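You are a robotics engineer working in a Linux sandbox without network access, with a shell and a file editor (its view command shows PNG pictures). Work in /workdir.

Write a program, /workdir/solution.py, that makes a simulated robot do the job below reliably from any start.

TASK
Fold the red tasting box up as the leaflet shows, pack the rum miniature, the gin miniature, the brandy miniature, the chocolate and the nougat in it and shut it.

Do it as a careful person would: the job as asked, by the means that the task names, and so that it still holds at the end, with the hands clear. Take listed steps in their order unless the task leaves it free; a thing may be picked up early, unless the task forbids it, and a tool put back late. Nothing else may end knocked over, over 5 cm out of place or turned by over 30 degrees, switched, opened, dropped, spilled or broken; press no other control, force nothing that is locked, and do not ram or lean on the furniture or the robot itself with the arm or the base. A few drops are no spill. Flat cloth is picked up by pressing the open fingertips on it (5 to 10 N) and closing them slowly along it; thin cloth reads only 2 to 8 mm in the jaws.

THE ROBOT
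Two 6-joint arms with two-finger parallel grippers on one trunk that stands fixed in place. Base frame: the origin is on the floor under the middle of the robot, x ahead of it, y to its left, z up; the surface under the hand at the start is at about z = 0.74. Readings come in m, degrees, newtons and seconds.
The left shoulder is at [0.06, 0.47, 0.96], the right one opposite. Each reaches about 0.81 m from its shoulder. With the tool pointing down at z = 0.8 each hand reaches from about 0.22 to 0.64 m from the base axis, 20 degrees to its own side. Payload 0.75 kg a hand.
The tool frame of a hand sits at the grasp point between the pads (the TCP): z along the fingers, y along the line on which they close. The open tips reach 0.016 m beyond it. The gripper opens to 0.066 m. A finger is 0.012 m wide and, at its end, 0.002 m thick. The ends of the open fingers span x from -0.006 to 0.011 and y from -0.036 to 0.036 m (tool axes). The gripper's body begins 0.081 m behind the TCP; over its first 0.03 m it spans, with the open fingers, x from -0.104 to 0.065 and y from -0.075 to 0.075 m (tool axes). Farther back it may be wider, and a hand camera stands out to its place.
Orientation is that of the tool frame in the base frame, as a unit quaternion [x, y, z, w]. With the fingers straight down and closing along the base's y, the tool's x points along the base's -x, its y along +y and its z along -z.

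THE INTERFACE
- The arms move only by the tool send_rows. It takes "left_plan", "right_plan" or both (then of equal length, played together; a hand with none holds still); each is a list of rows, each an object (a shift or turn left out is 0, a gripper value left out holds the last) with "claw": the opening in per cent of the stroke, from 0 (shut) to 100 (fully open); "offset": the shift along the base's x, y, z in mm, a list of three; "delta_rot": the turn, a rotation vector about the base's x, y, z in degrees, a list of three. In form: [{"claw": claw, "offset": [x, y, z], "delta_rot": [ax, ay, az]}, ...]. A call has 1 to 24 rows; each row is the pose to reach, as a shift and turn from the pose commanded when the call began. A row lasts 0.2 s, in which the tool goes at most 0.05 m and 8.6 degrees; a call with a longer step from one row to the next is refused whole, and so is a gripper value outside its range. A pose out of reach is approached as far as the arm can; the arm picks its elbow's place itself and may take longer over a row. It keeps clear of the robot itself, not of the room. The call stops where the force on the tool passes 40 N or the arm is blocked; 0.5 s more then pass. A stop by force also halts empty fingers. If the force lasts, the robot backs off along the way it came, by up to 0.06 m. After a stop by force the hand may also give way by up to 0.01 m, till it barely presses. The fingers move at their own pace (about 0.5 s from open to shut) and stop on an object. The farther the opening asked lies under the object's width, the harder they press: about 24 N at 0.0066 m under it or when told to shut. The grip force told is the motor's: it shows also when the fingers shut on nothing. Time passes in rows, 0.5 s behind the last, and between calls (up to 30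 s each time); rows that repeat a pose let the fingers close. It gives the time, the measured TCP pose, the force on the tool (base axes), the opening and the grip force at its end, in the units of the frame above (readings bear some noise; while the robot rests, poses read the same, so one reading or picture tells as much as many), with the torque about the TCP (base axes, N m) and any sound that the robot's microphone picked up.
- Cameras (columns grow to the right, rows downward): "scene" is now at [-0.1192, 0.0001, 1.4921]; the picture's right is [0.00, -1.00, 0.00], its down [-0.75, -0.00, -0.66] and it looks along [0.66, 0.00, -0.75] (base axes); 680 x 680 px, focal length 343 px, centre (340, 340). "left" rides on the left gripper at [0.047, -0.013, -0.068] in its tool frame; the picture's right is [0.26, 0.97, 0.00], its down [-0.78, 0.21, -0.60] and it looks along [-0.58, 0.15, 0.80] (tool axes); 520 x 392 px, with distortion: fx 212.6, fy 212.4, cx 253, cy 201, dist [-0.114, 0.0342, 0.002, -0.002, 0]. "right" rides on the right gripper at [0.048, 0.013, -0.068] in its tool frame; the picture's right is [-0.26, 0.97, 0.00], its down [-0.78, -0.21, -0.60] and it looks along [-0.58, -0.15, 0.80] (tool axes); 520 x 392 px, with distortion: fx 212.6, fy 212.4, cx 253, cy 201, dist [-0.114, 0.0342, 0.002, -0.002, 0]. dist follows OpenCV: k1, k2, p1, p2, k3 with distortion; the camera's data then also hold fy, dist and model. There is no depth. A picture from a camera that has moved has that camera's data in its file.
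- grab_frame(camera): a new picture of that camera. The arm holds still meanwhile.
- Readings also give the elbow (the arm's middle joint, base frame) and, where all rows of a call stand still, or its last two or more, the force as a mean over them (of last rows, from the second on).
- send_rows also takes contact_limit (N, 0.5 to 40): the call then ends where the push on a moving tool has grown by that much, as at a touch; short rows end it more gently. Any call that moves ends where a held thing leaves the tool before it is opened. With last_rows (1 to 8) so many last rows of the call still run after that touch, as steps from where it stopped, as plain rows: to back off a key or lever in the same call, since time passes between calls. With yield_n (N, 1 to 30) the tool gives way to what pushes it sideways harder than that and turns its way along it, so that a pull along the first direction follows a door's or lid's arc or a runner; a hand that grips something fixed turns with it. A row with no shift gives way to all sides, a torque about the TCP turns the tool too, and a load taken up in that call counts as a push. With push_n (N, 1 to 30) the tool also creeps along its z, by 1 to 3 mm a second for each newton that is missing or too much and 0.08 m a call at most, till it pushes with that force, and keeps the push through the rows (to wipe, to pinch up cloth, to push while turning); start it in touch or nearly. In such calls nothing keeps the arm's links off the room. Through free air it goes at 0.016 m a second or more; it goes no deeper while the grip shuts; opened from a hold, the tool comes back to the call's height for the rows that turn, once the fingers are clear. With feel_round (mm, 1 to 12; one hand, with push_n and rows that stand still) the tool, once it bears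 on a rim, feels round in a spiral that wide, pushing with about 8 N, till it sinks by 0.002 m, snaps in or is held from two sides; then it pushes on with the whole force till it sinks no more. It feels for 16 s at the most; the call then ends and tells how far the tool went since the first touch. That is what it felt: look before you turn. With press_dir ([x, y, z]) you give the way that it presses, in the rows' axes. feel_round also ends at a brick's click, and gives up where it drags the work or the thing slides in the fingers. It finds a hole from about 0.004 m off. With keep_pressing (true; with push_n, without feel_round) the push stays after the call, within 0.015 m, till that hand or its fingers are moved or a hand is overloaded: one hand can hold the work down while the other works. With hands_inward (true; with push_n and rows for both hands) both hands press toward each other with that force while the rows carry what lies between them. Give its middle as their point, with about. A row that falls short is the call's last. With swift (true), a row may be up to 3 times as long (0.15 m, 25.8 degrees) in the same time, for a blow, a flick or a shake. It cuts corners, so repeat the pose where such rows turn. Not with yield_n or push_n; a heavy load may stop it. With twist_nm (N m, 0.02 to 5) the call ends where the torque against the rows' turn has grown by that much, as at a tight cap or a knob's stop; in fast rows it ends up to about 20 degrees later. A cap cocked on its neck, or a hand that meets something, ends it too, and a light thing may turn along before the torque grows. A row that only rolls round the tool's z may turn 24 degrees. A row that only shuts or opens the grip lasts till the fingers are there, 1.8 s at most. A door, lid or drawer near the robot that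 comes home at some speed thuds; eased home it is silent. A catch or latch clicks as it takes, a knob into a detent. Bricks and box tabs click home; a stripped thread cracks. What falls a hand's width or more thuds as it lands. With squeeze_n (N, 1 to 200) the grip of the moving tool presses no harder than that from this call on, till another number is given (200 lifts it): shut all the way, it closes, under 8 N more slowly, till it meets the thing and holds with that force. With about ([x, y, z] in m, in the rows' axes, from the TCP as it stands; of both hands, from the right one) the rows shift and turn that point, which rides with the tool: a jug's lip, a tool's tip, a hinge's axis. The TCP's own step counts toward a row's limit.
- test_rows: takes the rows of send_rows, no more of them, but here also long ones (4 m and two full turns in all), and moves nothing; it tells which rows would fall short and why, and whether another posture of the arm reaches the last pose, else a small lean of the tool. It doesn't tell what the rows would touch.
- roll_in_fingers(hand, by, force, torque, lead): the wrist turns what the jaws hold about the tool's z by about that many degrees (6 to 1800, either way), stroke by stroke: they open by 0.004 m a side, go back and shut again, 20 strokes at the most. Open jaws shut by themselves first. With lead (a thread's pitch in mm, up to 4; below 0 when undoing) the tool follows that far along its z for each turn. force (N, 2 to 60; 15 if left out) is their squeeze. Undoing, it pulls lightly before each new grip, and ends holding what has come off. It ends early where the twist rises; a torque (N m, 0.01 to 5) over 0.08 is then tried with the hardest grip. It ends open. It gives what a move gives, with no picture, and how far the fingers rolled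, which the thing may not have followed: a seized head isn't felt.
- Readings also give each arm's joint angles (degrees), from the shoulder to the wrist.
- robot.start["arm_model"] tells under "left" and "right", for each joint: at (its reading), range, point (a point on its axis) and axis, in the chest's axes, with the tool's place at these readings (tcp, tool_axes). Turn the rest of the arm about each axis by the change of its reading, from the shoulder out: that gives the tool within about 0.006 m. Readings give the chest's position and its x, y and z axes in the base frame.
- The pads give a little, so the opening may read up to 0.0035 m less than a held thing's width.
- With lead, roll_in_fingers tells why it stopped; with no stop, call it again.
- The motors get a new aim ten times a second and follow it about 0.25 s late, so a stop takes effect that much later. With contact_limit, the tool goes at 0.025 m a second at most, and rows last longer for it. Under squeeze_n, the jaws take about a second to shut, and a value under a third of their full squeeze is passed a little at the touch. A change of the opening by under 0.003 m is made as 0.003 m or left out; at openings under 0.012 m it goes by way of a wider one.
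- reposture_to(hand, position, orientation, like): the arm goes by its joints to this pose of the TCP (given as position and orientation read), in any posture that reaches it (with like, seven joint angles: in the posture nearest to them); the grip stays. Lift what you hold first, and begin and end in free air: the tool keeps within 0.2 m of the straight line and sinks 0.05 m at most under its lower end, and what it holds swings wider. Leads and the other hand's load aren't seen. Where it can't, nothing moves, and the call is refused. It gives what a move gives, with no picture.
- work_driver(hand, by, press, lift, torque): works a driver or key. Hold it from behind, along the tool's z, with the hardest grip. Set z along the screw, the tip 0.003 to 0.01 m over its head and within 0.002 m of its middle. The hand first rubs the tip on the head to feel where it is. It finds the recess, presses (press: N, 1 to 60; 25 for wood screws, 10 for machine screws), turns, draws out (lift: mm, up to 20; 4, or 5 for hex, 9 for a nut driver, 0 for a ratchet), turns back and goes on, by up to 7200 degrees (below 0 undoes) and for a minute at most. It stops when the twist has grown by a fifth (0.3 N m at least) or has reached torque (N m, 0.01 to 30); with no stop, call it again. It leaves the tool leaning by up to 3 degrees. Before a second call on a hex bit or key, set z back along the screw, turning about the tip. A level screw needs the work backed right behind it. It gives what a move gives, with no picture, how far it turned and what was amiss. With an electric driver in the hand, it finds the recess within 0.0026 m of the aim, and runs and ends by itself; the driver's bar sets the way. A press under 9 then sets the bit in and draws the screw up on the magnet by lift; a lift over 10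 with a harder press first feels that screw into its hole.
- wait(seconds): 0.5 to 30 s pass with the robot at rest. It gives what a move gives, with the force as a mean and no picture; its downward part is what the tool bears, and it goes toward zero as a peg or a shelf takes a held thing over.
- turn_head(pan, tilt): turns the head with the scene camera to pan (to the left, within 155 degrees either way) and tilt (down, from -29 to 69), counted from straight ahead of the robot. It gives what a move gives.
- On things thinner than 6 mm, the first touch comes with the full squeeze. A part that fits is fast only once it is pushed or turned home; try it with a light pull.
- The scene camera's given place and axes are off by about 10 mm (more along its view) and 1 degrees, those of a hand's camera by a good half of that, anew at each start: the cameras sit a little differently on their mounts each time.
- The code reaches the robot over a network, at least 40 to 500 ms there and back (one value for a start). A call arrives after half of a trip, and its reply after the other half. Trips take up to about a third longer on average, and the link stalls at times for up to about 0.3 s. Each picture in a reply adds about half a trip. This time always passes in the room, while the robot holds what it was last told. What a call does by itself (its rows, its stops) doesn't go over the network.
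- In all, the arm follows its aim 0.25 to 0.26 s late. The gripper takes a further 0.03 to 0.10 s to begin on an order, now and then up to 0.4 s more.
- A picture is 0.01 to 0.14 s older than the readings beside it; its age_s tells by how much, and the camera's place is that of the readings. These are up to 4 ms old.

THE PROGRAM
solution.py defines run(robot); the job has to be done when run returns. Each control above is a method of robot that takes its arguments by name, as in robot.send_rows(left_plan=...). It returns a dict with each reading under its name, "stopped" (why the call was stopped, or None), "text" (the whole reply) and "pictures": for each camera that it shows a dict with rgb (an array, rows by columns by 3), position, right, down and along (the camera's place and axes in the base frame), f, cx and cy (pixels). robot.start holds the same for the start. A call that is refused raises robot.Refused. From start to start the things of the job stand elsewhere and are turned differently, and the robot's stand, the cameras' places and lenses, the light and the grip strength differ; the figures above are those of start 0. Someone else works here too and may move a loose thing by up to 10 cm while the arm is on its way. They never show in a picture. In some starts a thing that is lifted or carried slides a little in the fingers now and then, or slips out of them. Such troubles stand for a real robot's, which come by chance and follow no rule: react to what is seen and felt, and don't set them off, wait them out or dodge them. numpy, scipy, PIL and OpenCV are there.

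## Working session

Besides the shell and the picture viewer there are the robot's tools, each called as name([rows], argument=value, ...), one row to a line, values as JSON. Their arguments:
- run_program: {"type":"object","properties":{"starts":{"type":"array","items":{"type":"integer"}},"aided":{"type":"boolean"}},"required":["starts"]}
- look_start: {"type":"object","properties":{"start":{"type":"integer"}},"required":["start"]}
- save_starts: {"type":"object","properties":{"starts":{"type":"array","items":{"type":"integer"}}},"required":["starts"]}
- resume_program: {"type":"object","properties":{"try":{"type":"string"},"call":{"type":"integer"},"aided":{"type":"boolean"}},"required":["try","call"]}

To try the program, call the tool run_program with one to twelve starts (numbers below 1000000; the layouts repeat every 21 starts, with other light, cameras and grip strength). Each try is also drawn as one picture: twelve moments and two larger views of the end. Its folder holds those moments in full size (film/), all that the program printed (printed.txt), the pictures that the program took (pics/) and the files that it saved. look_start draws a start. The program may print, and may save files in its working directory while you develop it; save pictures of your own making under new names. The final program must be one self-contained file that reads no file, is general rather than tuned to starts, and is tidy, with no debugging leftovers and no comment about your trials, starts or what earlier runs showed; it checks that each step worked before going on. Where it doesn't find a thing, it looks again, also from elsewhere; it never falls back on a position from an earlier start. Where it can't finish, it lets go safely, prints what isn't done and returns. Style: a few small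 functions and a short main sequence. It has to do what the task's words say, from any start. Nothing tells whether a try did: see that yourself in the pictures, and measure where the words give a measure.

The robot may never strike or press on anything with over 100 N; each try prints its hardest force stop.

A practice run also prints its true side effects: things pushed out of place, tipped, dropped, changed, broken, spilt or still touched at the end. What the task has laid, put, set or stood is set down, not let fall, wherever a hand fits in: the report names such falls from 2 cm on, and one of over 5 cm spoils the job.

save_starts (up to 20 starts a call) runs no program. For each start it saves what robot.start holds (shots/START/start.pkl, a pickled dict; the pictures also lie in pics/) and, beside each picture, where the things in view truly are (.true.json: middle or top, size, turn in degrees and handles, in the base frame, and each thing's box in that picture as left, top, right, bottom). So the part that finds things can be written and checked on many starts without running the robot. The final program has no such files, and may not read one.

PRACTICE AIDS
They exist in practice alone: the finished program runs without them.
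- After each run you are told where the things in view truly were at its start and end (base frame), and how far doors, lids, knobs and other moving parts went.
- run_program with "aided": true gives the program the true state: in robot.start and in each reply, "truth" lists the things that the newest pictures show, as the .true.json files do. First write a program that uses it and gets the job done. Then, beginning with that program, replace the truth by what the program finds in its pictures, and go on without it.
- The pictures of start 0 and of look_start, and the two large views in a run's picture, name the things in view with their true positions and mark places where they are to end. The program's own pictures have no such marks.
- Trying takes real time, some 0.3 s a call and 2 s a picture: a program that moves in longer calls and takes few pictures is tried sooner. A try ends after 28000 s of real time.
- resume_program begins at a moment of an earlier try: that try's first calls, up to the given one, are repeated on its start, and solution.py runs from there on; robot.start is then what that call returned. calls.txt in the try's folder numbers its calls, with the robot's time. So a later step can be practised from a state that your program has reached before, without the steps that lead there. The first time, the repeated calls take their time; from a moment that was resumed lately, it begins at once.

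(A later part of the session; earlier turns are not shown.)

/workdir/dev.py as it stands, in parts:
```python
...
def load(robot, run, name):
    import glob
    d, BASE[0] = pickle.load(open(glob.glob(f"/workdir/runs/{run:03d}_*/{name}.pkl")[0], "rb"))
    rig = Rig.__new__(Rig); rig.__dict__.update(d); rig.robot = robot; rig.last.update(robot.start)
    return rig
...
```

```bash
cd /workdir && cat vis.py rig.py dev.py mk
```

```text
# ---------------------------------------------------------------- seeing
TABLE = 0.74
BOARD = 0.003


def mirrored(half):
    return half + [(-x, y) for x, y in half[::-1]]


def blank_panels():
    """name -> (parent, a point on the crease, direction away from it, outline), in mm on the flat blank."""
    panels = {
        "bottom": (None, (0, 0), (0, 1), mirrored([(101.5, -76.5), (101.5, 76.5)])),
        "front": ("bottom", (0, -76.5), (0, -1), mirrored([(102.6, -124), (102.6, -76.5)])),
        "rim": ("front", (0, -124), (0, -1), mirrored([(98.5, -131), (99, -124)])),
        "inner": ("rim", (0, -131), (0, -1), mirrored(
            [(38.3, -177.1), (40.3, -180), (71.4, -180), (73.4, -177.1), (95.8, -177.1), (98.5, -131)])),
        "back": ("bottom", (0, 76.5), (0, 1), mirrored([(101, 76.5), (101, 124)])),
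        "lid": ("back", (0, 124), (0, 1), mirrored([(97.3, 124), (97.3, 268.3)])),
        "flap": ("lid", (0, 268.3), (0, 1), mirrored([(92.2, 268.3), (80.3, 307.7)])),
    }
    for s, tag in ((1, "+"), (-1, "-")):
        for name, parent, crease, away, outline in (
            ("side", "bottom", (101.5, 0), (1, 0), [(101.5, -73.5), (149.3, -73.5), (149.3, 73.5), (101.5, 73.5)]),
            ("fore", "side" + tag, (126, -73.5), (0, -1),
             [(104.8, -132.9), (137.4, -132.9), (147.4, -112.6), (147.4, -73.5), (104.8, -73.5)]),
            ("hind", "side" + tag, (126, 73.5), (0, 1),
             [(104.8, 73.5), (147.4, 73.5), (147.4, 109.1), (137.4, 129.1), (104.8, 129.1)]),
            ("wing", "lid", (97.3, 200), (1, 0),
             [(97.3, 131.2), (107.6, 134.4), (118.4, 143.8), (127.7, 157.3), (136.8, 175.3), (136.8, 245.9), (97.3, 261.4)]),
        ):
            panels[name + tag] = (parent, (s * crease[0], crease[1]), (s * away[0], away[1]),
                                  [(s * x, y) for x, y in outline[::s]])
    return panels


def rim_samples(outline, gap=4.0):
    """Points along an anticlockwise outline and the outward normal at each."""
    points, normals = [], []
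    for a, b in zip(np.array(outline, float), np.roll(outline, -1, 0)):
        n = int(np.linalg.norm(b - a) / gap)
        points += [(*(a + (b - a) * (i + 0.5) / n) / 1000, 0) for i in range(n)]
        normals += [(*unit([b[1] - a[1], a[0] - b[0]]), 0)] * n
    return np.array(points), np.array(normals)


PANELS = blank_panels()
HINGES = list(PANELS)[1:]
RIMS = {name: rim_samples(panel[3]) for name, panel in PANELS.items()}


def panel_poses(box):
    """box = [x, y, yaw, hinge angles...] -> name: (origin, axes) that carry flat-blank points into the base frame."""
    poses = {"bottom": (np.array([box[0], box[1], TABLE + BOARD / 2]), turn(UP, box[2]))}
    for name, angle in zip(HINGES, box[3:]):
        parent, crease, away, _ = PANELS[name]
        o, R = poses[parent]
        pivot, fold = np.array([*crease, 0]) / 1000, turn([away[1], -away[0], 0], angle)
        poses[name] = (o + R @ (pivot - fold @ pivot), R @ fold)
    return poses


def project(pic, q):
    """Pixels of points given in the camera's frame; NaN outside its cone."""
    z = np.where(q[:, 2] > 0.005, q[:, 2], np.nan)
    x, y = q[:, 0] / z, q[:, 1] / z
    k1, k2, p1, p2 = pic.get("dist", np.zeros(5))[:4]
    r2 = x * x + y * y
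    g = np.where(r2 < 4, 1 + k1 * r2 + k2 * r2 * r2, np.nan)
    return np.column_stack([(x * g + 2 * p1 * x * y + p2 * (r2 + 2 * x * x)) * pic["f"] + pic["cx"] - 0.5,
                            (y * g + p1 * (r2 + 2 * y * y) + 2 * p2 * x * y) * pic.get("fy", pic["f"]) + pic["cy"] - 0.5])


def sample(image, pixels, fill=np.nan):
    at = np.nan_to_num(pixels, nan=-9)
    return map_coordinates(image, [at[..., 1], at[..., 0]], order=1, cval=fill, output=np.float32)


def find_edges(field, at, normal, reach, least):
    """Along each normal, the nearby place where the field falls most steeply (NaN where it doesn't)."""
    s = np.arange(-reach - 1.5, reach + 1.6, 0.5)
    profile = sample(field, at[:, None] + normal[:, None] * s[:, None])
    fall, s = np.nan_to_num(profile[:, :-4] - profile[:, 4:], nan=-999), s[2:-2]
    peak = (fall[:, 1:-1] >= fall[:, :-2]) & (fall[:, 1:-1] >= fall[:, 2:]) & (np.minimum(fall[:, :-2], fall[:, 2:]) > -999)
    k = 1 + (peak * fall[:, 1:-1] * np.exp(-0.5 * (s[1:-1] / reach) ** 2)).argmax(1)
    rows = np.arange(len(k))
    a, b, c = (fall[rows, k + j] for j in (-1, 0, 1))
    offset = s[k] + 0.25 * (a - c) / np.minimum(a - 2 * b + c, -1e-6)
    return np.where(peak[rows, k - 1] & (b > least), offset, np.nan)


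def fit_edges(pic, model, measure, mean, cov, reaches, start=None):
    """Robust update of an estimate (mean, cov) so that a model's edges lie on those of a picture.

    model(x) gives edge points and tangents in the camera's frame, measure(x, pixels, normals, reach) how far along
    its normal each edge really lies. Returns the estimate, its covariance and which points agree with it."""
    x, prior = np.array(mean if start is None else start, float), np.linalg.inv(cov)
    probes = np.diag(np.sqrt(np.diag(cov)) * 1e-3)
    for reach in reaches:
        points, tangents = model(x)
        at = project(pic, points)
        along = project(pic, points + 1e-4 * tangents) - at
        normal = along[:, ::-1] * [-1, 1] / np.linalg.norm(along, axis=1)[:, None]
        offset = measure(x, at, normal, reach)
        ok = np.isfinite(offset)
        J = np.column_stack([((project(pic, model(x + e)[0][ok]) - at[ok]) * normal[ok]).sum(1) / e.sum() for e in probes])
        J, r, step = np.nan_to_num(J), offset[ok], np.zeros(len(x))
        for scale in reach * np.array([0.6, 0.4, 0.25, 0.25]):
            w = (1 + ((r - J @ step) / scale) ** 2) ** -2 / (2 * scale) ** 2
            info = prior + J.T @ (J * w[:, None])
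            step = np.linalg.solve(info, J.T @ (w * r) + prior @ (mean - x))
        x = x + step
    ok[ok] = np.abs(r - J @ step) < 1.0
    return x, np.linalg.inv(info), ok


def nudged(pose, error):
    """A pose moved by error = [shift in m, turn in degrees about its own origin]."""
    return pose[0] + error[:3], Rot.from_rotvec(np.radians(error[3:])).as_matrix() @ pose[1]


def camera_pose(pic):
    return np.array(pic["position"]), frame(pic["along"], y=pic["down"])


def finger_edges(opening):
    """Points and tangents along the two fingers' outlines as a hand camera sees them, in the tool frame."""
    points, tangents = [], []
    for s in (1, -1):
        for a, b, n in (((15.28, 15.09, -14), (9.11, 2.37, 16), 20), ((9.11, 0, 16), (-0.57, 0, 16.05), 4),
                        ((-0.57, 0, 16.05), (-18.57, 4.95, -34), 25)):
            a, b = ((np.array(v) / 1000 + [0, opening / 2, 0]) * [1, s, 1] for v in (a, b))
            points += [a + (b - a) * (i + 0.8) / (n + 0.6) for i in range(n)]
            tangents += [s * unit(b - a)] * n
    return np.array(points), np.array(tangents)


def find_mount(pic, nominal, opening):
    """Where a hand's camera really sits in the tool frame, from the outline of the open fingers."""
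    points, tangents = finger_edges(opening)
    field = -60 * np.log(pic["rgb"].max(2).astype(np.float32) + 30)

    def model(x):
        p, R = nudged(nominal, x)
        return (points - p) @ R, tangents @ R

    x, _, ok = fit_edges(pic, model, lambda x, at, n, reach: find_edges(field, at, n, reach, 9), np.zeros(6),
                         np.diag(np.square([0.004, 0.004, 0.006, 0.3, 0.3, 0.3])), (30, 24, 16, 9, 5, 3, 2))
    return nudged(nominal, x), ok.mean()


def redness(pic):
    """How red each pixel is; NaN on and beside the robot's black parts, which hide edges."""
    rgb = pic["rgb"].astype(np.float32)
    red = rgb[..., 0] - rgb[..., 1:].mean(2)
    size = 7 if "dist" in pic else 3
    dark = cv2.morphologyEx(((rgb.max(2) < 85) & (red < 20)).astype(np.uint8), cv2.MORPH_OPEN, np.ones((size, size)))
    return np.where(cv2.dilate(dark, np.ones((size, size))) > 0, np.nan, red)


def box_edges(box, eye):
    """Points and tangents along all panels' rims, in the frame of a camera at eye = (place, axes)."""
    points, tangents = [], []
    for name, (o, R) in panel_poses(box).items():
        at, out = RIMS[name]
        facing = np.sign((eye[0] - o) @ R[:, 2])
        points.append((o + at @ R.T + facing * BOARD / 2 * R[:, 2] - eye[0]) @ eye[1])
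        tangents.append(facing * np.cross(UP, out) @ R.T @ eye[1])
    return np.vstack(points), np.vstack(tangents)


def silhouette(pic, at):
    mask = np.zeros(pic["rgb"].shape[:2], np.uint8)
    for rim in np.split(at, np.cumsum([len(r[0]) for r in RIMS.values()])[:-1]):
        rim = rim[np.isfinite(rim[:, 0])]
        if len(rim) > 2:
            cv2.fillPoly(mask, [np.round(rim * 16).astype(np.int32)], 1, shift=4)
    return cv2.morphologyEx(mask, cv2.MORPH_CLOSE, np.ones((3, 3)))


def outline_measure(pic):
    field = redness(pic)

    def measure(x, at, normal, reach):
        free = sample(silhouette(pic, at), at + 2.5 * normal, 1) < 0.5
        return np.where(free, find_edges(field, at, normal, reach, 18), np.nan)
    return measure

# ---------------------------------------------------------------- the robot
FRICTION = np.array([0.22, 0.87, 0.55, 0.25, 0.15, 0.38])
NB = 3 + len(HINGES)
PART = {"box": slice(0, NB), "left": slice(NB, NB + 9), "right": slice(NB + 9, NB + 18), "scene": slice(NB + 18, NB + 24)}


class Rig:
    """The robot, with a running estimate of the box and of the arms' and cameras' errors."""

    def __init__(self, robot):
        self.robot, self.last = robot, dict(robot.start)
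        self.x = np.zeros(NB + 24)
        arm = [1, 1, 1.5, 2.5, 2.5, 3, 0.004, 0.004, 0.003]
        self.cov = np.diag(np.square(np.r_[0.01, 0.01, 2, [0.01] * len(HINGES), arm, arm, [0.01] * 3, [0.8] * 3]))
        self.cmd = {h: self.read(h) for h in HANDS}
        self.aim = {h: self.read(h) for h in HANDS}
        self.lead = {h: np.zeros(6) for h in HANDS}
        self.bias = {h: droop(h, self.q(h)) for h in HANDS}
        self.nominal, self.mount, self.seen_at = {}, {}, {h: self.q(h) for h in HANDS}
        for h in HANDS:
            pic, (p, R) = robot.start["pictures"][h], self.read(h)
            c, C = camera_pose(pic)
            self.nominal[h] = (c - p) @ R, R.T @ C
            self.mount[h], _ = find_mount(pic, self.nominal[h], self.width(h))

    @property
    def box(self):
        return self.x[PART["box"]]

    def take(self, reply):
        self.last.update(reply)
        return reply

    def read(self, h):
        return np.array(self.last[h + "_position"]), Rot.from_quat(self.last[h + "_orientation"]).as_matrix()

    def q(self, h):
        told = np.delete(self.last[h + "_joint angles"], 2)
        q = joints(h, *self.read(h), told)
        return told if q is None or np.abs(q - told).max() > 0.3 else q

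    def width(self, h):
        return self.last[h + "_grip_width"]

    def force(self, h):
        return np.array(self.last[h + "_wrist_force"])

    def true_pose(self, h, q, x=None):
        error = (self.x if x is None else x)[PART[h]]
        p, R = links(h, q + error[:6])[2]
        return p + error[6:], R

    def pose(self, h):
        return self.true_pose(h, self.q(h))

    def doubt(self, **sigmas):
        for name, sigma in sigmas.items():
            i = ["x", "y", "yaw"].index(name) if name in ("x", "y", "yaw") else 3 + HINGES.index(name)
            self.cov[i, i] += sigma ** 2

    def flexed(self, h, amount=1.0):
        self.cov[PART[h], PART[h]] += np.diag(np.square(amount * np.array([0.1] * 3 + [0.7] * 3 + [0.001] * 3)))

    def eye(self, camera, pic):
        """The true pose of the camera that took a picture, as a function of the estimate."""
        c, C = camera_pose(pic)
        if camera == "scene":
            return lambda x: nudged((c, C), x[PART["scene"]])
        R = C @ self.nominal[camera][1].T
        told = self.q(camera)
        q = joints(camera, c - R @ self.nominal[camera][0], R, told)
        q = told if q is None or np.abs(q - told).max() > 2 else q
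        moved = min(1.0, np.abs(q - self.seen_at[camera]).max() / 15 + 0.1)
        self.cov[PART[camera], PART[camera]] += moved * np.diag(np.square([0.03] * 3 + [0.12] * 3 + [0.0005] * 3))
        self.seen_at[camera] = q

        def pose(x):
            p, R = self.true_pose(camera, q, x)
            return p + R @ self.mount[camera][0], R @ self.mount[camera][1]
        return pose

    def look(self, camera):
        return self.take(self.robot.grab_frame(camera=camera))["pictures"][camera]

    def see(self, camera, reaches=(12, 7, 4, 2.5, 2), pic=None):
        pic = pic or self.look(camera)
        eye = self.eye(camera, pic)
        self.x, self.cov, ok = fit_edges(pic, lambda x: box_edges(x[PART["box"]], eye(x)), outline_measure(pic),
                                         self.x, self.cov, reaches)
        self.fitted = pic, eye(self.x), ok
        return ok.sum()

    def motor_angles(self, h, p, R, near):
        error = self.x[PART[h]]
        q = joints(h, p - error[6:], R, near + error[:6])
        if q is None:
            raise Failed(f"the {h} hand can't reach {np.round(p, 3)}")
        return q - error[:6]

    def rows(self, h, path, step, swing, free):
        """Commanded poses that take the true tool along a path, allowing for droop and joint friction."""
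        (p0, R0), q0, out = self.aim[h], self.q(h), []
        if not free:
            q0 = self.motor_angles(h, p0, R0, q0)
        for p, R, *claw in path:
            rv = rotvec(R @ R0.T)
            n = int(max(np.linalg.norm(p - p0) / step, np.linalg.norm(rv) / swing)) + 1
            for t in np.arange(1, n + 1) / n:
                q = self.motor_angles(h, p0 + t * (p - p0), Rot.from_rotvec(np.radians(t * rv)).as_matrix() @ R0, q0)
                self.lead[h] = np.clip(self.lead[h] + 10 * (q - q0), -FRICTION, FRICTION)
                out.append((*links(h, q - droop(h, q) + self.bias[h] + self.lead[h])[2], *claw))
                q0 = q
            p0, R0 = p, R
        self.aim[h] = p0, R0
        return out

    def move(self, step=0.03, swing=6.0, free=True, left=None, right=None, **options):
        """Plays paths [(place, axes[, claw]), ...] of true tool poses; False if the call was cut short."""
        before = {h: self.q(h) for h in HANDS}
        plans = {h: self.rows(h, path, step, swing, free) for h, path in zip(HANDS, (left, right)) if path}
        n = max(map(len, plans.values()))
        plans = {h: rows + rows[-1:] * (n - len(rows)) for h, rows in plans.items()}
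        for k in range(0, n, 24):
            reply = self.take(self.robot.send_rows(**options, **{
                h + "_plan": [dict(offset=((p - self.cmd[h][0]) * 1000).tolist(), delta_rot=rotvec(R @ self.cmd[h][1].T).tolist(),
                                   **({"claw": float(claw[0])} if claw else {})) for p, R, *claw in rows[k:k + 24]]
                for h, rows in plans.items()}))
            if reply["stopped"] or "out of reach" in reply["text"]:
                print("STOP", reply["stopped"], [l for l in reply["text"].split("\n") if "reach" in l])
                for h in plans:
                    self.cmd[h], self.aim[h] = self.read(h), self.pose(h)
                return False
            self.cmd.update({h: rows[k:k + 24][-1][:2] for h, rows in plans.items()})
        for h in plans if free else ():
            q = self.q(h)
            miss = self.motor_angles(h, *self.aim[h], q) - q
            self.bias[h] += miss * np.where(np.abs(q - before[h]) > 0.15, [0.5, 0.7, 0.5, 0.4, 0.4, 0.4], 0.2)
        return True

    def go(self, h, p, R=None, claw=None, **options):
        R = self.aim[h][1] if R is None else R
        return self.move(**{h: [(np.array(p), R) if claw is None else (np.array(p), R, claw)]}, **options)

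    def settle(self, h, p=None, R=None, within=0.0012):
        for _ in range(5):
            self.go(h, self.aim[h][0] if p is None else p, R, step=0.006, swing=2)
            if np.linalg.norm(self.pose(h)[0] - self.aim[h][0]) < within:
                break


class Failed(Exception):
    pass

# ---- dev helpers
import pickle
np.set_printoptions(precision=4, suppress=True, linewidth=200)
DOWN = np.diag([-1.0, 1.0, -1.0])
TN = {"left side":"side-","right side":"side+","left front ear":"fore-","right front ear":"fore+","left back ear":"hind-","right back ear":"hind+","front wall":"front","wall top":"rim","inner wall":"inner","back wall":"back","lid":"lid","lid flap":"flap","left lid wing":"wing-","right lid wing":"wing+"}
def truth(rig):
    return {TN.get(n, n): t for t in rig.last.get("truth", []) for n in [t["name"].replace("red tasting ", "").replace("box ", "")]}
def angles(rig):
    T = truth(rig)
    s = " ".join(f"{n}={t['now']:.0f}" for n, t in sorted(T.items()) if "now" in t and abs(t["now"]) > 0.5)
    if "box" in T:
        b = T["box"]; s += f" | {b['centre']} {b['yaw']:.0f} {b.get('tilt')}"
    return s
def onbox(rig, p):
    return (p - [rig.box[0], rig.box[1], TABLE]) @ turn(UP, rig.box[2])
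def say(rig, h, tag=""):
    p, R = rig.pose(h); c, C = rig.aim[h]
    print(f"{tag} {h[0]} p={np.round(onbox(rig,p)*1000,1)} e={np.round((p-c)@turn(UP, rig.box[2])*1000,1)} r={np.round(rotvec(R@C.T),1)} F={rig.force(h)} w={rig.width(h)*1000:.1f} {angles(rig)}")
def radial(h, p, tilt=0.0, spin=0.0):
    d = np.array([p[0]-SHOULDER[h][0], p[1]-SHOULDER[h][1], 0.0]); d = unit(d)
    z = -UP*np.cos(np.radians(tilt)) + d*np.sin(np.radians(tilt))
    return frame(z, y=np.cross(UP, d)) @ turn(UP, spin)
LOG = []
_take = Rig.take
def _t(self, reply):
    r = _take(self, reply)
    LOG.append(({k: v for k, v in reply.items() if k != "pictures"}, dict(self.cmd)))
    for l in reply["text"].split("\n"):
        if "sound" in l or "heard" in l or "click" in l: print("SOUND", l)
    return r
Rig.take = _t
def dump():
    pickle.dump(LOG, open("log.pkl", "wb"))
def boxframe(rig):
    R = turn(UP, rig.box[2]); c = np.array([*rig.box[:2], TABLE])
    return (lambda *v: c + R @ np.array(v)), R
def lean(d, deg):
    return -UP*np.cos(np.radians(deg)) + unit(d)*np.sin(np.radians(deg))
_see = Rig.see
NS = [0]
def _s(self, camera, *a, **k):
    n = _see(self, camera, *a, **k)
    pic, eye, ok = self.fitted
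    im = np.ascontiguousarray(pic["rgb"][:, :, ::-1]); u = project(pic, box_edges(self.box, eye)[0]); k = 1
    if camera == "scene":
        c = np.nanmean(u, 0).astype(int); c = np.clip(c, 135, 540); im = cv2.resize(im[c[1]-98:c[1]+98, c[0]-130:c[0]+130], None, fx=2, fy=2, interpolation=cv2.INTER_CUBIC); u = (u - c + [130.5, 98.5])*2 - 0.5
    for a, o in zip(u, ok):
        if np.isfinite(a[0]) and abs(a).max() < 2000: cv2.circle(im, tuple((a*16).astype(int).tolist()), 10, (0,255,0) if o else (255,128,0), -1, cv2.LINE_AA, 4)
    NS[0] += 1
    cv2.imwrite(f"{NS[0]:03d}_{camera[0]}.jpg", im if camera == "scene" else im[::-1, ::-1])
    print(f"see{NS[0]} {camera} n={n} box={self.box[:3]}", " ".join(f"{m}={a:.0f}" for m, a in zip(HINGES, self.box[3:]) if abs(a) > 1), "| true", angles(self))
    return n
Rig.see = _s
def init_truth(rig):
    b = truth(rig)["box"]; rig.x[:3] = [*b["centre"][:2], b["yaw"]]
WIDE = (30, 22, 14, 8, 4, 2.5, 2)
def save(rig, name):
    pickle.dump(({k: v for k, v in rig.__dict__.items() if k not in ("robot", "fitted")}, len(LOG) + BASE[0]), open(name + ".pkl", "wb"))
    print("CHECKPOINT", name, len(LOG) + BASE[0])
BASE = [0]
def load(robot, run, name):
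    import glob
    d, BASE[0] = pickle.load(open(glob.glob(f"/workdir/runs/{run:03d}_*/{name}.pkl")[0], "rb"))
    rig = Rig.__new__(Rig); rig.__dict__.update(d); rig.robot = robot; rig.last.update(robot.start)
    return rig
def about(pose, pivot, T):
    return pivot + T @ (pose[0] - pivot), T @ pose[1]
def tips(rig, h, corner=0.0042):
    p, R = rig.pose(h)
    t = np.array([onbox(rig, p + R @ [corner, s * rig.width(h) / 2, 0.016]) * 1000 for s in (1, -1)])
    return f"{np.round(t[0],1)} {np.round(t[1],1)} F {rig.force(h)} g {rig.last[h+'_grasp_force']} w {rig.width(h)*1000:.1f} {angles(rig).split('|')[0]}"
def sync(rig):
    for n, t in truth(rig).items():
        if n in HINGES: rig.x[3+HINGES.index(n)] = t["now"]
#!/bin/sh
cd /workdir; cat lib.py vis.py rig.py dev.py "$@" > solution.py; python3 -m py_compile solution.py
```

```bash
cd /workdir && cat e16.py; echo ------; cat e17.py; echo -----; cat dry.py; echo ----; cat sheet.py; ls runs; ls start0/pics
```

```text
def tips(rig, h, corner=0.0042):
    p, R = rig.pose(h)
    t = np.array([onbox(rig, p + R @ [corner, s * rig.width(h) / 2, 0.016]) * 1000 for s in (1, -1)])
    RB = turn(UP, rig.box[2]); x = R[:,0] @ RB
    t = t[np.argsort(abs(t[:,0]))]
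    return f"{np.round(t[:,::2],1).ravel()} ln {np.degrees(x[2]):.1f} yw {np.degrees(x[0]):.1f} Fz {rig.force(h)[2]} g {rig.last[h+'_grasp_force']} w {rig.width(h)*1000:.1f} {angles(rig).split('|')[0]}"
def about(pose, pivot, T):
    return pivot + T @ (pose[0] - pivot), T @ pose[1]
def stroke(rig, h, y, sq, press, xin, w, steps, s=1, hold=0):
    name = "side+" if s > 0 else "side-"
    print("STROKE", y, sq, press)
    B, RB = boxframe(rig); X, Y = RB[:,0], RB[:,1]
    R = frame(-UP, x=-Y)
    mid = np.array([0.0042,0,0.016]); c = s*(xin+w/2)
    rig.go(h, B(c,y,0.06)-R@mid, R, w/0.00066); rig.doubt(x=0.01,y=0.01,yaw=2); rig.x[3+HINGES.index(name)] = truth(rig)[name]["now"] if name in truth(rig) else 0; rig.see(h, WIDE)
    B, RB = boxframe(rig)
    rig.go(h, B(c,y,0.015)-R@mid, R); rig.see(h)
    B, RB = boxframe(rig); X, Y = RB[:,0], RB[:,1]
    R = turn(s*Y, 1.0) @ frame(-UP, x=-Y)
    rig.settle(h, B(c,y,0.008)-R@mid, R)
    rig.go(h, B(c,y,-press)-R@mid, R, free=False, step=0.003)
    piv = B(s*xin,y,-press)
    R = turn(s*Y, 2.1) @ frame(-UP, x=-Y)
    for k in range(4):
        err = rotvec(R @ rig.pose(h)[1].T)
        if abs(err @ Y) < 0.2 and np.linalg.norm(err) < 0.8: break
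        rig.go(h, *about(rig.aim[h], piv, turn(err, 0.8*np.linalg.norm(err))), free=False)
    print(k, tips(rig,h))
    p0, R0 = rig.aim[h]
    rig.move(**{h:[(p0,R0,0)]*5}, free=False, squeeze_n=sq); print(tips(rig,h))
    piv = piv + s*X*(w-rig.width(h))/2
    for a in steps:
        rig.go(h, *about((p0,R0), piv, turn(s*Y,-a)), free=False, swing=1.2 if a < 28 else 3); print(a, tips(rig,h))
        if rig.last[h+'_grasp_force'] < 2: break
    if hold: rig.take(rig.robot.wait(seconds=hold))
    rig.look(h)
    p1, R1 = rig.aim[h]
    rig.move(**{h:[(p1+UP*press, R1),(p1+UP*press, R1, 100),(p1+UP*press, R1, 100)]}, free=False)
    rig.go(h, rig.aim[h][0]+UP*0.06); print("after", angles(rig))
    rig.take(rig.robot.wait(seconds=5)); print("later", angles(rig))
    return truth(rig)[name]["now"]
def run(robot):
    rig = Rig(robot); init_truth(rig)
    for c in ("scene", "left", "right"):
        rig.see(c, WIDE, robot.start["pictures"][c])
    rig.move(left=[(np.array([0.33,0.4,1.0]), DOWN)], right=[(np.array([0.33,-0.4,1.0]), DOWN)])
    for sq, pr in ((10,0.020),(15,0.020),(20,0.022)):
        a = stroke(rig, "right", -0.02, sq, pr, 0.086, 0.066, (3,6,8,10,12,14,16,18,21,24,27))
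        if a > 5: break
    else: return
    a = stroke(rig, "right", -0.02, 20, 0.010, 0.096, 0.058, (15,30,45), hold=10)
    a = stroke(rig, "right", -0.02, 24, 0.010, 0.096, 0.056, (15,30,45))
    a = stroke(rig, "right", -0.02, 24, 0.010, 0.096, 0.054, (15,30,45))
    dump()
------
def run(robot):
    class F: start = pickle.load(open("/workdir/shots/13/start.pkl","rb"))
    rig = Rig(F); rig.robot = robot; rig.last.update(robot.start)
    rig.cmd = pickle.load(open("/workdir/runs/024_start13/log.pkl","rb"))[-1][1]
    h = "right"
    rig.x[PART[h]] = [0.2,0.08,0.3,-0.9,-3.57,4.59,-0.0029,-0.0023,0.0007]; rig.cov[PART[h],PART[h]] *= 0.05
    rig.aim = {k: rig.pose(k) for k in HANDS}; rig.bias[h] = droop(h, rig.q(h))
    init_truth(rig); rig.x[0] += 0.008; rig.x[1] -= 0.003; sync(rig)
    B, RB = boxframe(rig); X, Y = RB[:,0], RB[:,1]
    R = frame(-UP, x=-Y); mid = np.array([0.0042,0,0.016])
    rig.go(h, B(0.11,-0.02,0.12)-R@mid, R, 100)
    rig.go(h, B(0.11,-0.02,0.07)-R@mid, R); rig.see(h, WIDE)
    B, RB = boxframe(rig)
    rig.go(h, B(0.112,-0.02,0.02)-R@mid, R, 45); rig.see(h)
    B, RB = boxframe(rig)
    rig.settle(h, B(0.1115,-0.02,0.008)-R@mid, R)
    rig.go(h, B(0.1115,-0.02,-0.002)-R@mid, R, free=False); print(tips(rig,h))
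    for sq in (2,3,4,6,8,10,13,16,20,24):
        rig.move(right=[(*rig.aim[h],0)]*5, free=False, squeeze_n=sq); print(sq, tips(rig,h))
    rig.move(right=[(*rig.aim[h],100)]*3, free=False, squeeze_n=200)
    rig.go(h, rig.aim[h][0]+UP*0.07); rig.doubt(x=0.01,y=0.01,yaw=2); sync(rig); rig.see(h, WIDE)
    save(rig, "a")
-----
"""kinematic dry run of solution.py: dry.py START"""
import sys,pickle,json,runpy,numpy as np,os
from scipy.spatial.transform import Rotation as Rot
G=runpy.run_path('solution.py');s=int(sys.argv[1])
class Mock:
    class Refused(Exception): pass
    def __init__(m):
        m.start=pickle.load(open(f'shots/{s}/start.pkl','rb'))
        m.start['truth']=json.load(open(f'shots/{s}/pics/000_scene.true.json'))['things'];m.r=dict(m.start);m.n=0;m.worst={}
    def send_rows(m,left_plan=None,right_plan=None,**k):
        m.n+=1
        for h,pl in (('left',left_plan),('right',right_plan)):
            if not pl: continue
            p0=np.array(m.r[h+'_position']);R0=Rot.from_quat(m.r[h+'_orientation']);pp,pR=p0,R0;q=np.delete(m.r[h+'_joint angles'],2)
            for w in pl:
                p=p0+np.array(w['offset'])/1000;R=Rot.from_rotvec(np.radians(w['delta_rot']))*R0
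                assert np.linalg.norm(p-pp)<0.05 and np.degrees((R*pR.inv()).magnitude())<8.6,('step',m.n);pp,pR=p,R
                qn=G['joints'](h,p,R.as_matrix(),q);L=G['LIMITS']
                if (qn<L[:,0]).any() or (qn>L[:,1]).any() or abs(qn-q).max()>30 or qn[2]<22: print('!! call',m.n,h,np.round(qn),np.round(abs(qn-q).max()))
                q=qn
                if 'claw' in w: m.r[h+'_grip_width']=w['claw']*0.00066
            m.r[h+'_position']=p.tolist();m.r[h+'_orientation']=R.as_quat().tolist();m.r[h+'_joint angles']=np.insert(q,2,0).tolist()
        return dict(m.r,text='',stopped=None)
    def grab_frame(m,camera): return dict(text='',stopped=None,pictures=m.start['pictures'])
    def wait(m,seconds): return dict(m.r,text='',stopped=None)
    def turn_head(m,**k): return dict(m.r,text='',stopped=None)
G['Rig'].see=lambda *a,**k:100
G['run'].__globals__['say']=lambda *a,**k:None
os.makedirs('/tmp/dry',exist_ok=True);m=Mock();os.chdir('/tmp/dry');G['run'](m);print('dry ok',m.n,'calls')
----
import cv2, numpy as np,glob,sys
# usage: sheet.py run cols scale sel [crop x0,y0,x1,y1]   sel: python slice or comma list of substrings
run=sorted(glob.glob(f'runs/{int(sys.argv[1]):03d}_*'))[0];cols=int(sys.argv[2]);sc=float(sys.argv[3]);sel=sys.argv[4]
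fs=sorted(glob.glob(run+'/pics/*.png'))
kind=None
if '@' in sel: kind,sel=sel.split('@')
if kind=='hand': fs=[f for f in fs if 'scene' not in f]
elif kind=='film': fs=sorted(glob.glob(run+'/film/*.png'))
elif kind=='own': fs=sorted(glob.glob(run+'/*.jpg'))
elif kind: fs=[f for f in fs if kind in f]
if ':' in sel: fs=eval('fs['+sel+']')
else: fs=[f for f in fs if any(f.split('/')[-1].startswith(s) for s in sel.split(','))]
ims=[]
for f in fs:
    i=cv2.imread(f)
    if 'scene' in f or kind=='film':
        x0,y0,x1,y1=map(int,sys.argv[5].split(',')) if len(sys.argv)>5 else (210,250,470,446)
        i=i[y0:y1,x0:x1]; k=520/(x1-x0); i=cv2.resize(i,None,fx=k,fy=k,interpolation=cv2.INTER_CUBIC)
    elif kind!='own': i=i[::-1,::-1]
    i=cv2.resize(i,None,fx=sc,fy=sc,interpolation=cv2.INTER_CUBIC if sc>1 else cv2.INTER_AREA)
    cv2.putText(i,f.split('/')[-1][:-4],(4,16),0,0.55,(0,255,255),1,cv2.LINE_AA);ims.append(i)
H=max(i.shape[0] for i in ims);W=max(i.shape[1] for i in ims)
ims=[np.pad(i,((0,H-i.shape[0]),(0,W-i.shape[1]),(0,0))) for i in ims]
while len(ims)%cols: ims.append(np.zeros_like(ims[0]))
cv2.imwrite('v/a.png',np.vstack([np.hstack(ims[k:k+cols]) for k in range(0,len(ims),cols)]))
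003_start0
004_start19
005_start19
006_start19
007_start0
008_start19
009_start19
010_start19
011_start19
012_start19
013_start19
014_start19
015_start19
016_start19
017_start19
018_start19
019_start19
020_start19
021_start13
022_start13
023_start13
024_start13
025_start13
000_left.json
000_left.png
000_right.json
000_right.png
000_scene.json
000_scene.png
```

View /workdir/start0/pics/000_scene.png

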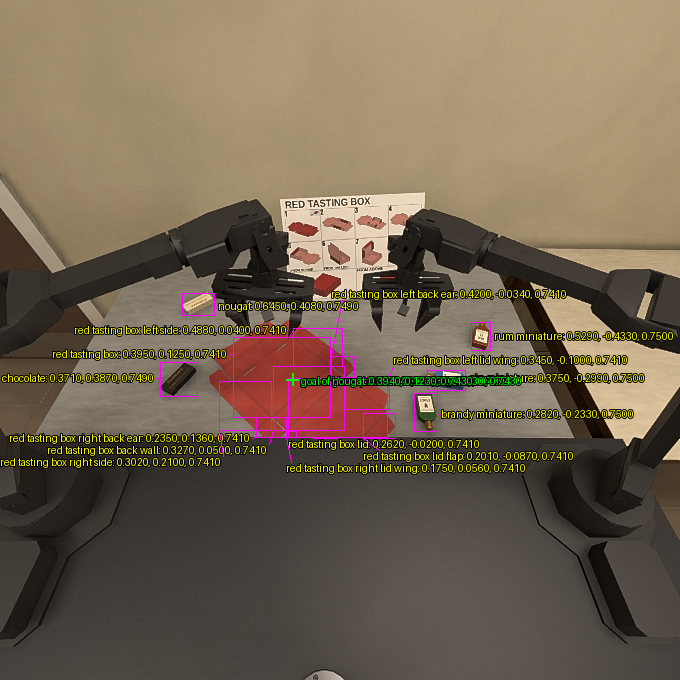

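```bash
cd /workdir && ls v | head -50; ls runs/025_start13; tail -5 runs/025_start13/calls.txt; cat runs/025_start13/printed.txt | tail -30; ls runs/003_start0/pics | head -30
```

```text
a.png
all0.png
all1.png
left.png
right.png
s0.png
tmpl.png
001_r.jpg
002_r.jpg
003_r.jpg
a.pkl
calls.txt
film
film.png
pics
printed.txt
solution.py
139 237.6 s send_rows
140 239.2 s send_rows
141 240.8 s send_rows
142 242.0 s send_rows
143 242.2 s grab_frame
see1 right n=105 box=[ 0.3663 -0.0626 -3.9523] side+=68 | true side+=68 | [0.357, -0.06, 0.742] -4 0
see2 right n=74 box=[ 0.3661 -0.0627 -3.9795] side+=68 | true side+=68 | [0.357, -0.06, 0.742] -4 0
[ 96.1 -20.3   3.1] [126.  -20.3   3.1] F [-5.5 -5.1  8.9] g 0.7 w 29.9 side+=68 
2 [ 97.1 -19.9   3.1] [124.2 -20.    3.1] F [-4.9 -4.3 10.8] g 1.8 w 27.1 side+=68 
3 [100.4 -19.1   2.9] [119.5 -19.    2.9] F [ 0.1  1.  13. ] g 2.5 w 19.1 side+=68 
4 [100.5 -19.    3. ] [119.6 -18.9   3. ] F [-0.6  0.5 11.9] g 2.8 w 19.1 side+=68 
6 [107.  -17.6   3.1] [110.2 -17.6   3.1] F [-5.3 -4.6  9.5] g 7.1 w 3.2 side+=84 
8 [107.1 -17.6   3.1] [110.3 -17.6   3.1] F [-5.4 -3.7 10. ] g 7.4 w 3.2 side+=84 
10 [107.9 -17.2   3.1] [110.2 -17.2   3.1] F [ 0.   0.4 12.1] g 10.0 w 2.3 side+=88 
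13 [107.9 -17.1   3.1] [110.2 -17.1   3.1] F [-1.8 -0.6 11.2] g 11.8 w 2.3 side+=88 
16 [107.9 -17.1   3.1] [110.2 -17.1   3.1] F [-1.3 -0.3 10.7] g 14.4 w 2.3 side+=88 
20 [107.9 -17.1   3.1] [110.2 -17.1   3.1] F [-2.1 -0.2 11. ] g 17.7 w 2.3 side+=88 
24 [108.2 -17.    3.1] [110.  -17.    3.1] F [-6.7 -5.   9.3] g 30.1 w 1.8 side+=89 
see3 right n=84 box=[ 0.3613 -0.0595 -5.6564] side+=68 | true side+=68 | [0.352, -0.057, 0.742] -6 0
CHECKPOINT a 22
000_left.json
000_left.png
000_right.json
000_right.png
000_scene.json
000_scene.png
003_scene.json
003_scene.png
005_left.json
005_left.png
008_left.json
008_left.png
010_left.json
010_left.png
012_left.json
012_left.png
014_left.json
014_left.png
017_left.json
017_left.png
019_left.json
019_left.png
021_left.json
021_left.png
024_left.json
024_left.png
```

```bash
cd /workdir && python3 -c "
import json
d=json.load(open('shots/13/pics/000_scene.true.json'))
for t in d['things']: print(t)
print([k for k in d])
"
```

```text
{'name': 'red tasting box', 'centre': [0.316, -0.079, 0.741], 'size': [0.203, 0.153, 0.003], 'yaw': -2.0, 'tilt': 0, 'foot_top_z': [0.74, 0.743], 'box': [333, 317, 385, 373]}
{'name': 'rum miniature', 'centre': [0.243, -0.39, 0.75], 'size': [0.042, 0.093, 0.02], 'yaw': -27.0, 'tilt': 0, 'foot_top_z': [0.74, 0.76], 'box': [446, 348, 480, 365]}
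{'name': 'red tasting box inside', 'top': [0.316, -0.077, 0.743], 'size': [0.176, 0.116], 'yaw': -2.0}
{'name': 'gin miniature', 'centre': [0.549, -0.314, 0.75], 'size': [0.042, 0.093, 0.02], 'yaw': 102.0, 'tilt': 0, 'foot_top_z': [0.74, 0.76], 'box': [406, 272, 424, 295]}
{'name': 'brandy miniature', 'centre': [0.399, -0.473, 0.75], 'size': [0.042, 0.093, 0.02], 'yaw': 94.0, 'tilt': 0, 'foot_top_z': [0.74, 0.76], 'box': [461, 301, 482, 327]}
{'name': 'chocolate', 'centre': [0.368, 0.368, 0.749], 'size': [0.085, 0.036, 0.019], 'yaw': -67.0, 'tilt': 0, 'foot_top_z': [0.74, 0.759], 'box': [202, 327, 233, 348]}
{'name': 'nougat', 'centre': [0.507, 0.199, 0.749], 'size': [0.085, 0.036, 0.019], 'yaw': 90.0, 'tilt': 0, 'foot_top_z': [0.74, 0.759], 'box': [260, 295, 286, 307]}
{'name': 'red tasting box back wall', 'centre': [0.32, 0.022, 0.741], 'moves': 'turns', 'axis': [1.0, -0.04, 0.0], 'pivot': [0.319, -0.002, 0.741], 'now': -0.0, 'shut_open': [90.0, 0.0], 'box': [318, 318, 334, 374]}
{'name': 'red tasting box right back ear', 'centre': [0.446, 0.016, 0.741], 'handles': [[0.442, 0.037, 0.741]], 'moves': 'turns', 'axis': [1.0, -0.04, 0.0], 'pivot': [0.445, -0.011, 0.741], 'now': 0.0, 'shut_open': [90.0, 0.0], 'box': [318, 308, 334, 318]}
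{'name': 'red tasting box lid', 'centre': [0.324, 0.118, 0.741], 'moves': 'turns', 'axis': [1.0, -0.04, 0.0], 'pivot': [0.321, 0.046, 0.741], 'now': 0.0, 'shut_open': [90.0, 0.0], 'box': [270, 320, 319, 374]}
{'name': 'red tasting box inner wall', 'centre': [0.31, -0.233, 0.741], 'handles': [[0.309, -0.249, 0.741]], 'moves': 'turns', 'axis': [-1.0, 0.04, 0.0], 'pivot': [0.311, -0.21, 0.741], 'now': -0.0, 'shut_open': [90.0, 0.0], 'box': [395, 318, 419, 368]}
{'name': 'red tasting box right side', 'centre': [0.442, -0.084, 0.741], 'moves': 'turns', 'axis': [-0.04, -1.0, 0.0], 'pivot': [0.418, -0.083, 0.741], 'now': 0.0, 'shut_open': [90.0, 0.0], 'box': [334, 306, 378, 318]}
{'name': 'red tasting box right front ear', 'centre': [0.437, -0.186, 0.741], 'handles': [[0.432, -0.209, 0.741]], 'moves': 'turns', 'axis': [-1.0, 0.04, 0.0], 'pivot': [0.439, -0.157, 0.741], 'now': -0.0, 'shut_open': [90.0, 0.0], 'box': [377, 306, 395, 317]}
{'name': 'red tasting box right lid wing', 'centre': [0.44, 0.116, 0.741], 'handles': [[0.454, 0.126, 0.741]], 'moves': 'turns', 'axis': [-0.04, -1.0, 0.0], 'pivot': [0.421, 0.114, 0.741], 'now': 0.0, 'shut_open': [90.0, 0.0], 'box': [278, 311, 317, 321]}
{'name': 'red tasting box wall top', 'centre': [0.311, -0.207, 0.741], 'moves': 'turns', 'axis': [-1.0, 0.04, 0.0], 'pivot': [0.311, -0.203, 0.741], 'now': -0.0, 'shut_open': [90.0, 0.0], 'box': [393, 318, 403, 368]}
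{'name': 'red tasting box front wall', 'centre': [0.312, -0.179, 0.741], 'moves': 'turns', 'axis': [-1.0, 0.04, 0.0], 'pivot': [0.313, -0.155, 0.741], 'now': -0.0, 'shut_open': [90.0, 0.0], 'box': [379, 317, 401, 369]}
['time_s', 'things']
```

```bash
cd /workdir && ls runs/003_start0/pics/*.png | tr '\n' ' '; python3 sheet.py 3 3 0.7 hand@2:11
```

```text
runs/003_start0/pics/000_left.png runs/003_start0/pics/000_right.png runs/003_start0/pics/000_scene.png runs/003_start0/pics/003_scene.png runs/003_start0/pics/005_left.png runs/003_start0/pics/008_left.png runs/003_start0/pics/010_left.png runs/003_start0/pics/012_left.png runs/003_start0/pics/014_left.png runs/003_start0/pics/017_left.png runs/003_start0/pics/019_left.png runs/003_start0/pics/021_left.png runs/003_start0/pics/024_left.png 
```

View /workdir/v/a.png

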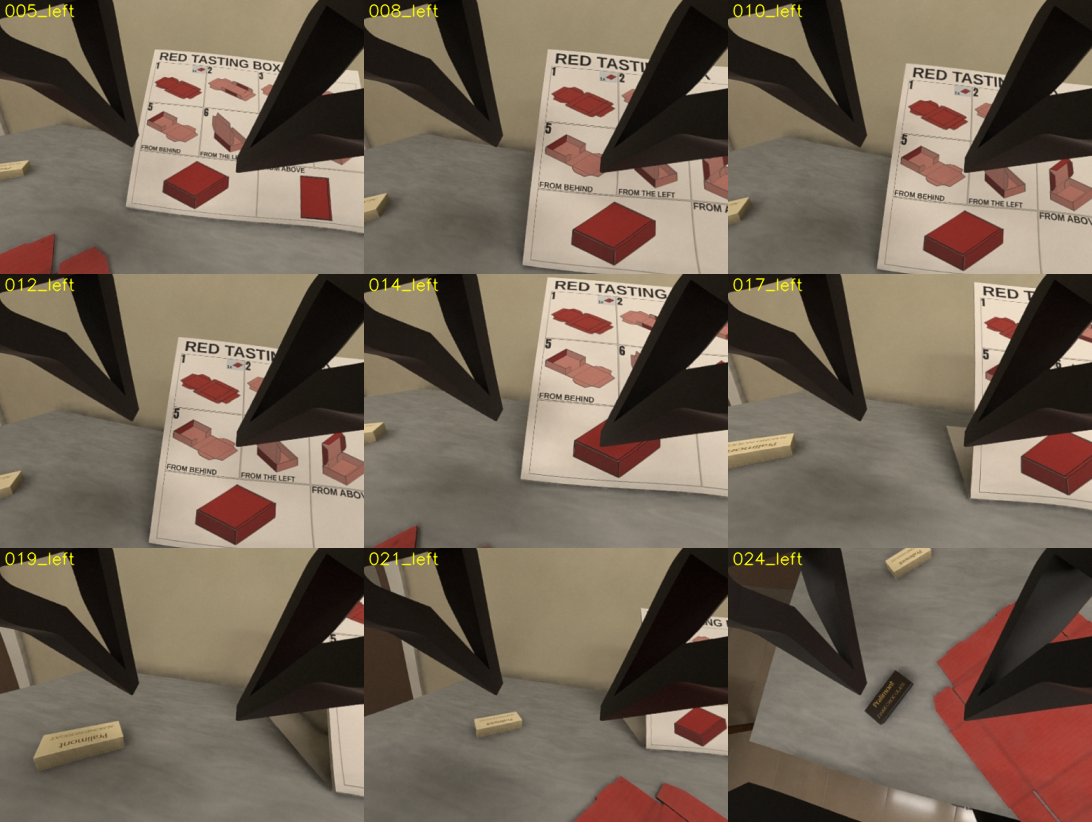

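```bash
cd /workdir && grep -v "^see" runs/024_start13/printed.txt | cut -c1-130 | head -64; grep -v "^see" runs/020_start19/printed.txt | cut -c1-150 | head -30
```

```text
STROKE -0.02 10 0.02
2 [ 91.1   3.1 157.    0.8] ln -0.1 yw 0.1 Fz 25.8 g 0.3 w 66.0  
[ 93.4   3.2 153.2   1.1] ln -0.1 yw 0.1 Fz 25.2 g 8.6 w 59.8  
3 [ 93.2   3.2 153.    4.5] ln -0.3 yw 0.2 Fz 16.5 g 8.5 w 59.8 side+=4 
6 [ 93.2   3.6 152.7   8. ] ln -0.3 yw 0.2 Fz 17.3 g 8.7 w 59.6 side+=8 
8 [ 93.4   3.6 152.3  10.1] ln -0.8 yw 0.4 Fz 17.2 g 8.3 w 59.3 side+=10 
10 [ 97.2   3.7 143.4  10.6] ln -0.5 yw 0.5 Fz 15.9 g 1.3 w 46.7  
after  | [0.318, -0.076, 0.742] -3 0
later  | [0.318, -0.076, 0.742] -3 0
STROKE -0.02 15 0.02
2 [ 90.1   2.8 156.    0.4] ln 0.1 yw 0.2 Fz 23.1 g 1.6 w 66.0  
[ 91.5   3.  153.3   0.6] ln -0.1 yw -0.2 Fz 23.1 g 13.1 w 61.9  
3 [ 91.7   3.  153.3   3.8] ln -0.2 yw -0.1 Fz 14.6 g 13.2 w 61.6 side+=4 
6 [ 92.2   3.3 153.4   7.6] ln 0.0 yw -0.0 Fz 15.8 g 14.8 w 61.4 side+=8 
8 [102.2   3.5 142.9   8.2] ln -0.3 yw 0.1 Fz 12.2 g 0.3 w 40.9  
after  | [0.322, -0.071, 0.742] -3 0
later  | [0.322, -0.071, 0.742] -3 0
STROKE -0.02 20 0.022
2 [ 91.7   2.8 157.6   0.3] ln -0.2 yw -0.1 Fz 24.9 g 0.4 w 66.0  
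[ 94.3   2.7 153.6   0.5] ln -0.2 yw -0.6 Fz 24.9 g 17.1 w 59.3  
3 [104.5   3.1 149.6   4.4] ln -0.5 yw -0.5 Fz 15.2 g 17.5 w 45.1 side+=4 
6 [104.    3.4 148.9   7. ] ln -0.6 yw -0.6 Fz 13.7 g 17.7 w 45.1 side+=7 
8 [104.    3.5 148.8   8.6] ln -0.5 yw -0.6 Fz 14.7 g 17.6 w 45.1 side+=9 
10 [104.    3.4 148.6  10.3] ln -0.9 yw -0.4 Fz 14.3 g 17.1 w 45.1 side+=11 
12 [104.    3.5 148.4  11.8] ln -0.5 yw -0.5 Fz 14.4 g 17.7 w 45.1 side+=12 
14 [104.    3.7 148.   13.6] ln -0.7 yw -0.4 Fz 15.8 g 17.6 w 45.1 side+=15 
16 [103.9   3.7 147.5  15.2] ln -0.7 yw -0.3 Fz 13.8 g 18.1 w 45.1 side+=16 
18 [103.8   3.9 147.   16.7] ln -1.0 yw -0.3 Fz 15.1 g 17.8 w 45.1 side+=18 
21 [103.9   4.2 146.4  19.3] ln -0.9 yw -0.1 Fz 14.5 g 17.5 w 45.1 side+=21 
24 [103.3   4.4 145.   21.7] ln -1.5 yw 0.2 Fz 13.4 g 17.3 w 45.1 side+=24 
STOP stopped in row 3 (right hand): the held thing left the tool; the commanded pose is now the measured one []
27 [117.5   7.6 120.7   9.1] ln -0.7 yw 0.2 Fz -0.6 g 0.0 w 3.5 side+=5 
after side+=5 | [0.326, -0.066, 0.742] -2 0
later side+=5 | [0.326, -0.066, 0.742] -2 0
STROKE -0.02 20 0.01
2 [ 99.3   2.8 156.7   0.6] ln 0.2 yw 0.0 Fz 12.6 g 1.5 w 57.5 side+=5 
[110.4   3.7 150.4   2.5] ln -0.3 yw -0.6 Fz 13.2 g 16.6 w 40.0 side+=7 
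15 [115.    9.  146.8  16.8] ln -0.9 yw -0.2 Fz 9.6 g 17.8 w 32.7 side+=25 
30 [114.1  12.5 142.2  28.1] ln -0.8 yw 0.4 Fz 10.2 g 16.8 w 32.2 side+=39 
45 [113.5  15.6 135.9  38. ] ln -0.4 yw 0.9 Fz 21.2 g 17.7 w 31.7 side+=54 
after side+=28 | [0.327, -0.065, 0.742] -2 0
later side+=28 | [0.327, -0.065, 0.742] -2 0
STROKE -0.02 24 0.01
3 [ 98.4   2.7 154.5   0.7] ln 0.0 yw 0.1 Fz 7.0 g 1.1 w 56.1 side+=28 
[115.1  10.  139.7   9.4] ln -0.6 yw 0.2 Fz 12.8 g 21.4 w 24.6 side+=43 
15 [118.4  16.6 136.3  21.1] ln -1.2 yw 0.3 Fz 13.6 g 19.2 w 18.4 side+=67 
30 [121.3  14.7 123.1  15.7] ln -1.1 yw 1.0 Fz 3.0 g 29.5 w 2.1 side+=117 
45 [121.2  12.  122.5  13.3] ln -0.3 yw 1.2 Fz 12.8 g 30.1 w 1.8 side+=134 
after side+=68 | [0.348, -0.061, 0.742] -3 0
later side+=68 | [0.348, -0.061, 0.742] -3 0
STROKE -0.02 24 0.01
2 [ 98.3   2.5 152.8   0.6] ln -0.2 yw -0.0 Fz 11.2 g 1.2 w 54.5 side+=68 
[121.    2.7 123.3   2.7] ln -0.1 yw 0.1 Fz 12.1 g 24.1 w 2.3 side+=87 
15 [121.4   3.5 123.4   4. ] ln -0.2 yw 0.6 Fz 5.7 g 24.0 w 2.1 side+=100 
30 [121.1   4.9 123.7   6.3] ln -0.7 yw 0.9 Fz 5.8 g 27.2 w 3.0 back=-1 front=1 side+=110 
45 [120.7   4.7 127.4  11.1] ln -0.2 yw 1.1 Fz 18.3 g 29.6 w 9.2 front=1 side+=118 
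after side+=68 | [0.357, -0.06, 0.742] -4 0
later side+=68 | [0.357, -0.06, 0.742] -4 0
TRIAL -0.03 10 0.016 0
[ -82.4    2.7 -147.9    0.8]
9.0 0.0621 [ -82.4    2.9 -144.5    0.9]
4 7.3 0.0619 [ -82.4    3.2 -144.2    5.6] [-5.1 -9.8 23.1] side-=6 | [0.404, -0.015, 0.741] -5 0
8 7.7 0.0616 [ -82.7    3.4 -144.     9.8] [-4.3 -8.7 22.4] side-=10 | [0.404, -0.015, 0.741] -5 0
12 8.6 0.0611 [ -82.7    3.8 -142.8   15. ] [-3.4 -6.1 21.7] side-=16 | [0.404, -0.015, 0.741] -5 0
15 8.3 0.0607 [ -82.6    4.1 -141.8   17.9] [-3.2 -5.7 18.8] side-=20 | [0.404, -0.015, 0.741] -5 0
18 7.8 0.0604 [ -82.9    4.1 -140.8   21.1] [-3.1 -5.3 21.8] side-=24 | [0.404, -0.015, 0.741] -5 0
21 8.3 0.06 [ -82.7    4.3 -139.2   24.4] [-2.2 -5.5 19.2] side-=28 | [0.404, -0.015, 0.741] -5 0
24 8.4 0.0594 [ -82.8    4.7 -137.7   27.5] [-2.3 -2.9 18.7] side-=32 | [0.404, -0.015, 0.741] -5 0
28 7.6 0.0552 [ -86.8    5.1 -136.    30.2] [-1.2 -2.6 19.1] side-=35 | [0.404, -0.015, 0.741] -5 0
32 0.0 0.0417 [ -90.6    5.3 -126.5   26.6] [ 1.9  2.1 12. ] side-=14 | [0.402, -0.015, 0.741] -5 0
 r p=[-106.2  -27.2   61.2] e=[-0.4 -1.4 -4. ] r=[-1.2  0.5 -0.5] F=[-0.5  0.2 -4. ] w=65.8 side-=14 | [0.402, -0.018, 0.742] -5 0
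TRIAL -0.03 14 0.022 0
[ -81.5    2.4 -146.8   -0. ]
12.0 0.0611 [ -81.5    2.4 -142.5   -0.1]
4 14.5 0.0606 [ -81.4    2.9 -142.     4.8] [-5.8 -9.4 25.5] side-=19 | [0.407, -0.008, 0.741] -5 0
8 12.8 0.0601 [ -81.8    3.1 -141.6    8.9] [-4.7 -8.6 25.9] side-=24 | [0.407, -0.008, 0.741] -5 0
12 12.2 0.0571 [ -83.8    3.4 -140.1   13.2] [-4.9 -7.8 24.4] side-=30 | [0.407, -0.008, 0.741] -5 0
15 11.0 0.0514 [ -89.8    3.9 -139.8   15.6] [-4.3 -4.  21.1] side-=33 | [0.407, -0.008, 0.741] -5 0
18 13.4 0.0437 [ -98.2    3.9 -140.    16.6] [-3.4 -4.9 22.4] side-=34 | [0.407, -0.008, 0.741] -5 0
21 13.1 0.0435 [ -98.2    4.2 -139.2   18.5] [-5.1 -4.2 21.9] side-=36 | [0.407, -0.008, 0.741] -5 0
24 12.9 0.0435 [ -98.2    4.3 -138.4   20.8] [-4.7 -4.7 21.3] side-=39 | [0.407, -0.008, 0.741] -5 0
28 12.9 0.0433 [ -97.9    5.  -136.7   24.1] [-5.1 -3.1 20.2] side-=43 | [0.407, -0.008, 0.741] -5 0
32 12.9 0.0433 [ -97.6    5.  -134.9   27. ] [-2.5 -1.3 20.1] side-=48 | [0.407, -0.008, 0.741] -5 0
36 11.9 0.0432 [ -97.8    5.6 -133.3   30.2] [-2.4  0.1 18.4] side-=52 | [0.407, -0.008, 0.741] -5 0
 r p=[-102.   -26.8   58. ] e=[ 1.5 -1.  -2.6] r=[-1.2 -0.1 -0.8] F=[ 4.8  6.3 -2.1] w=66.0 side-=22 | [0.41, -0.012, 0.742] -4 0
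```

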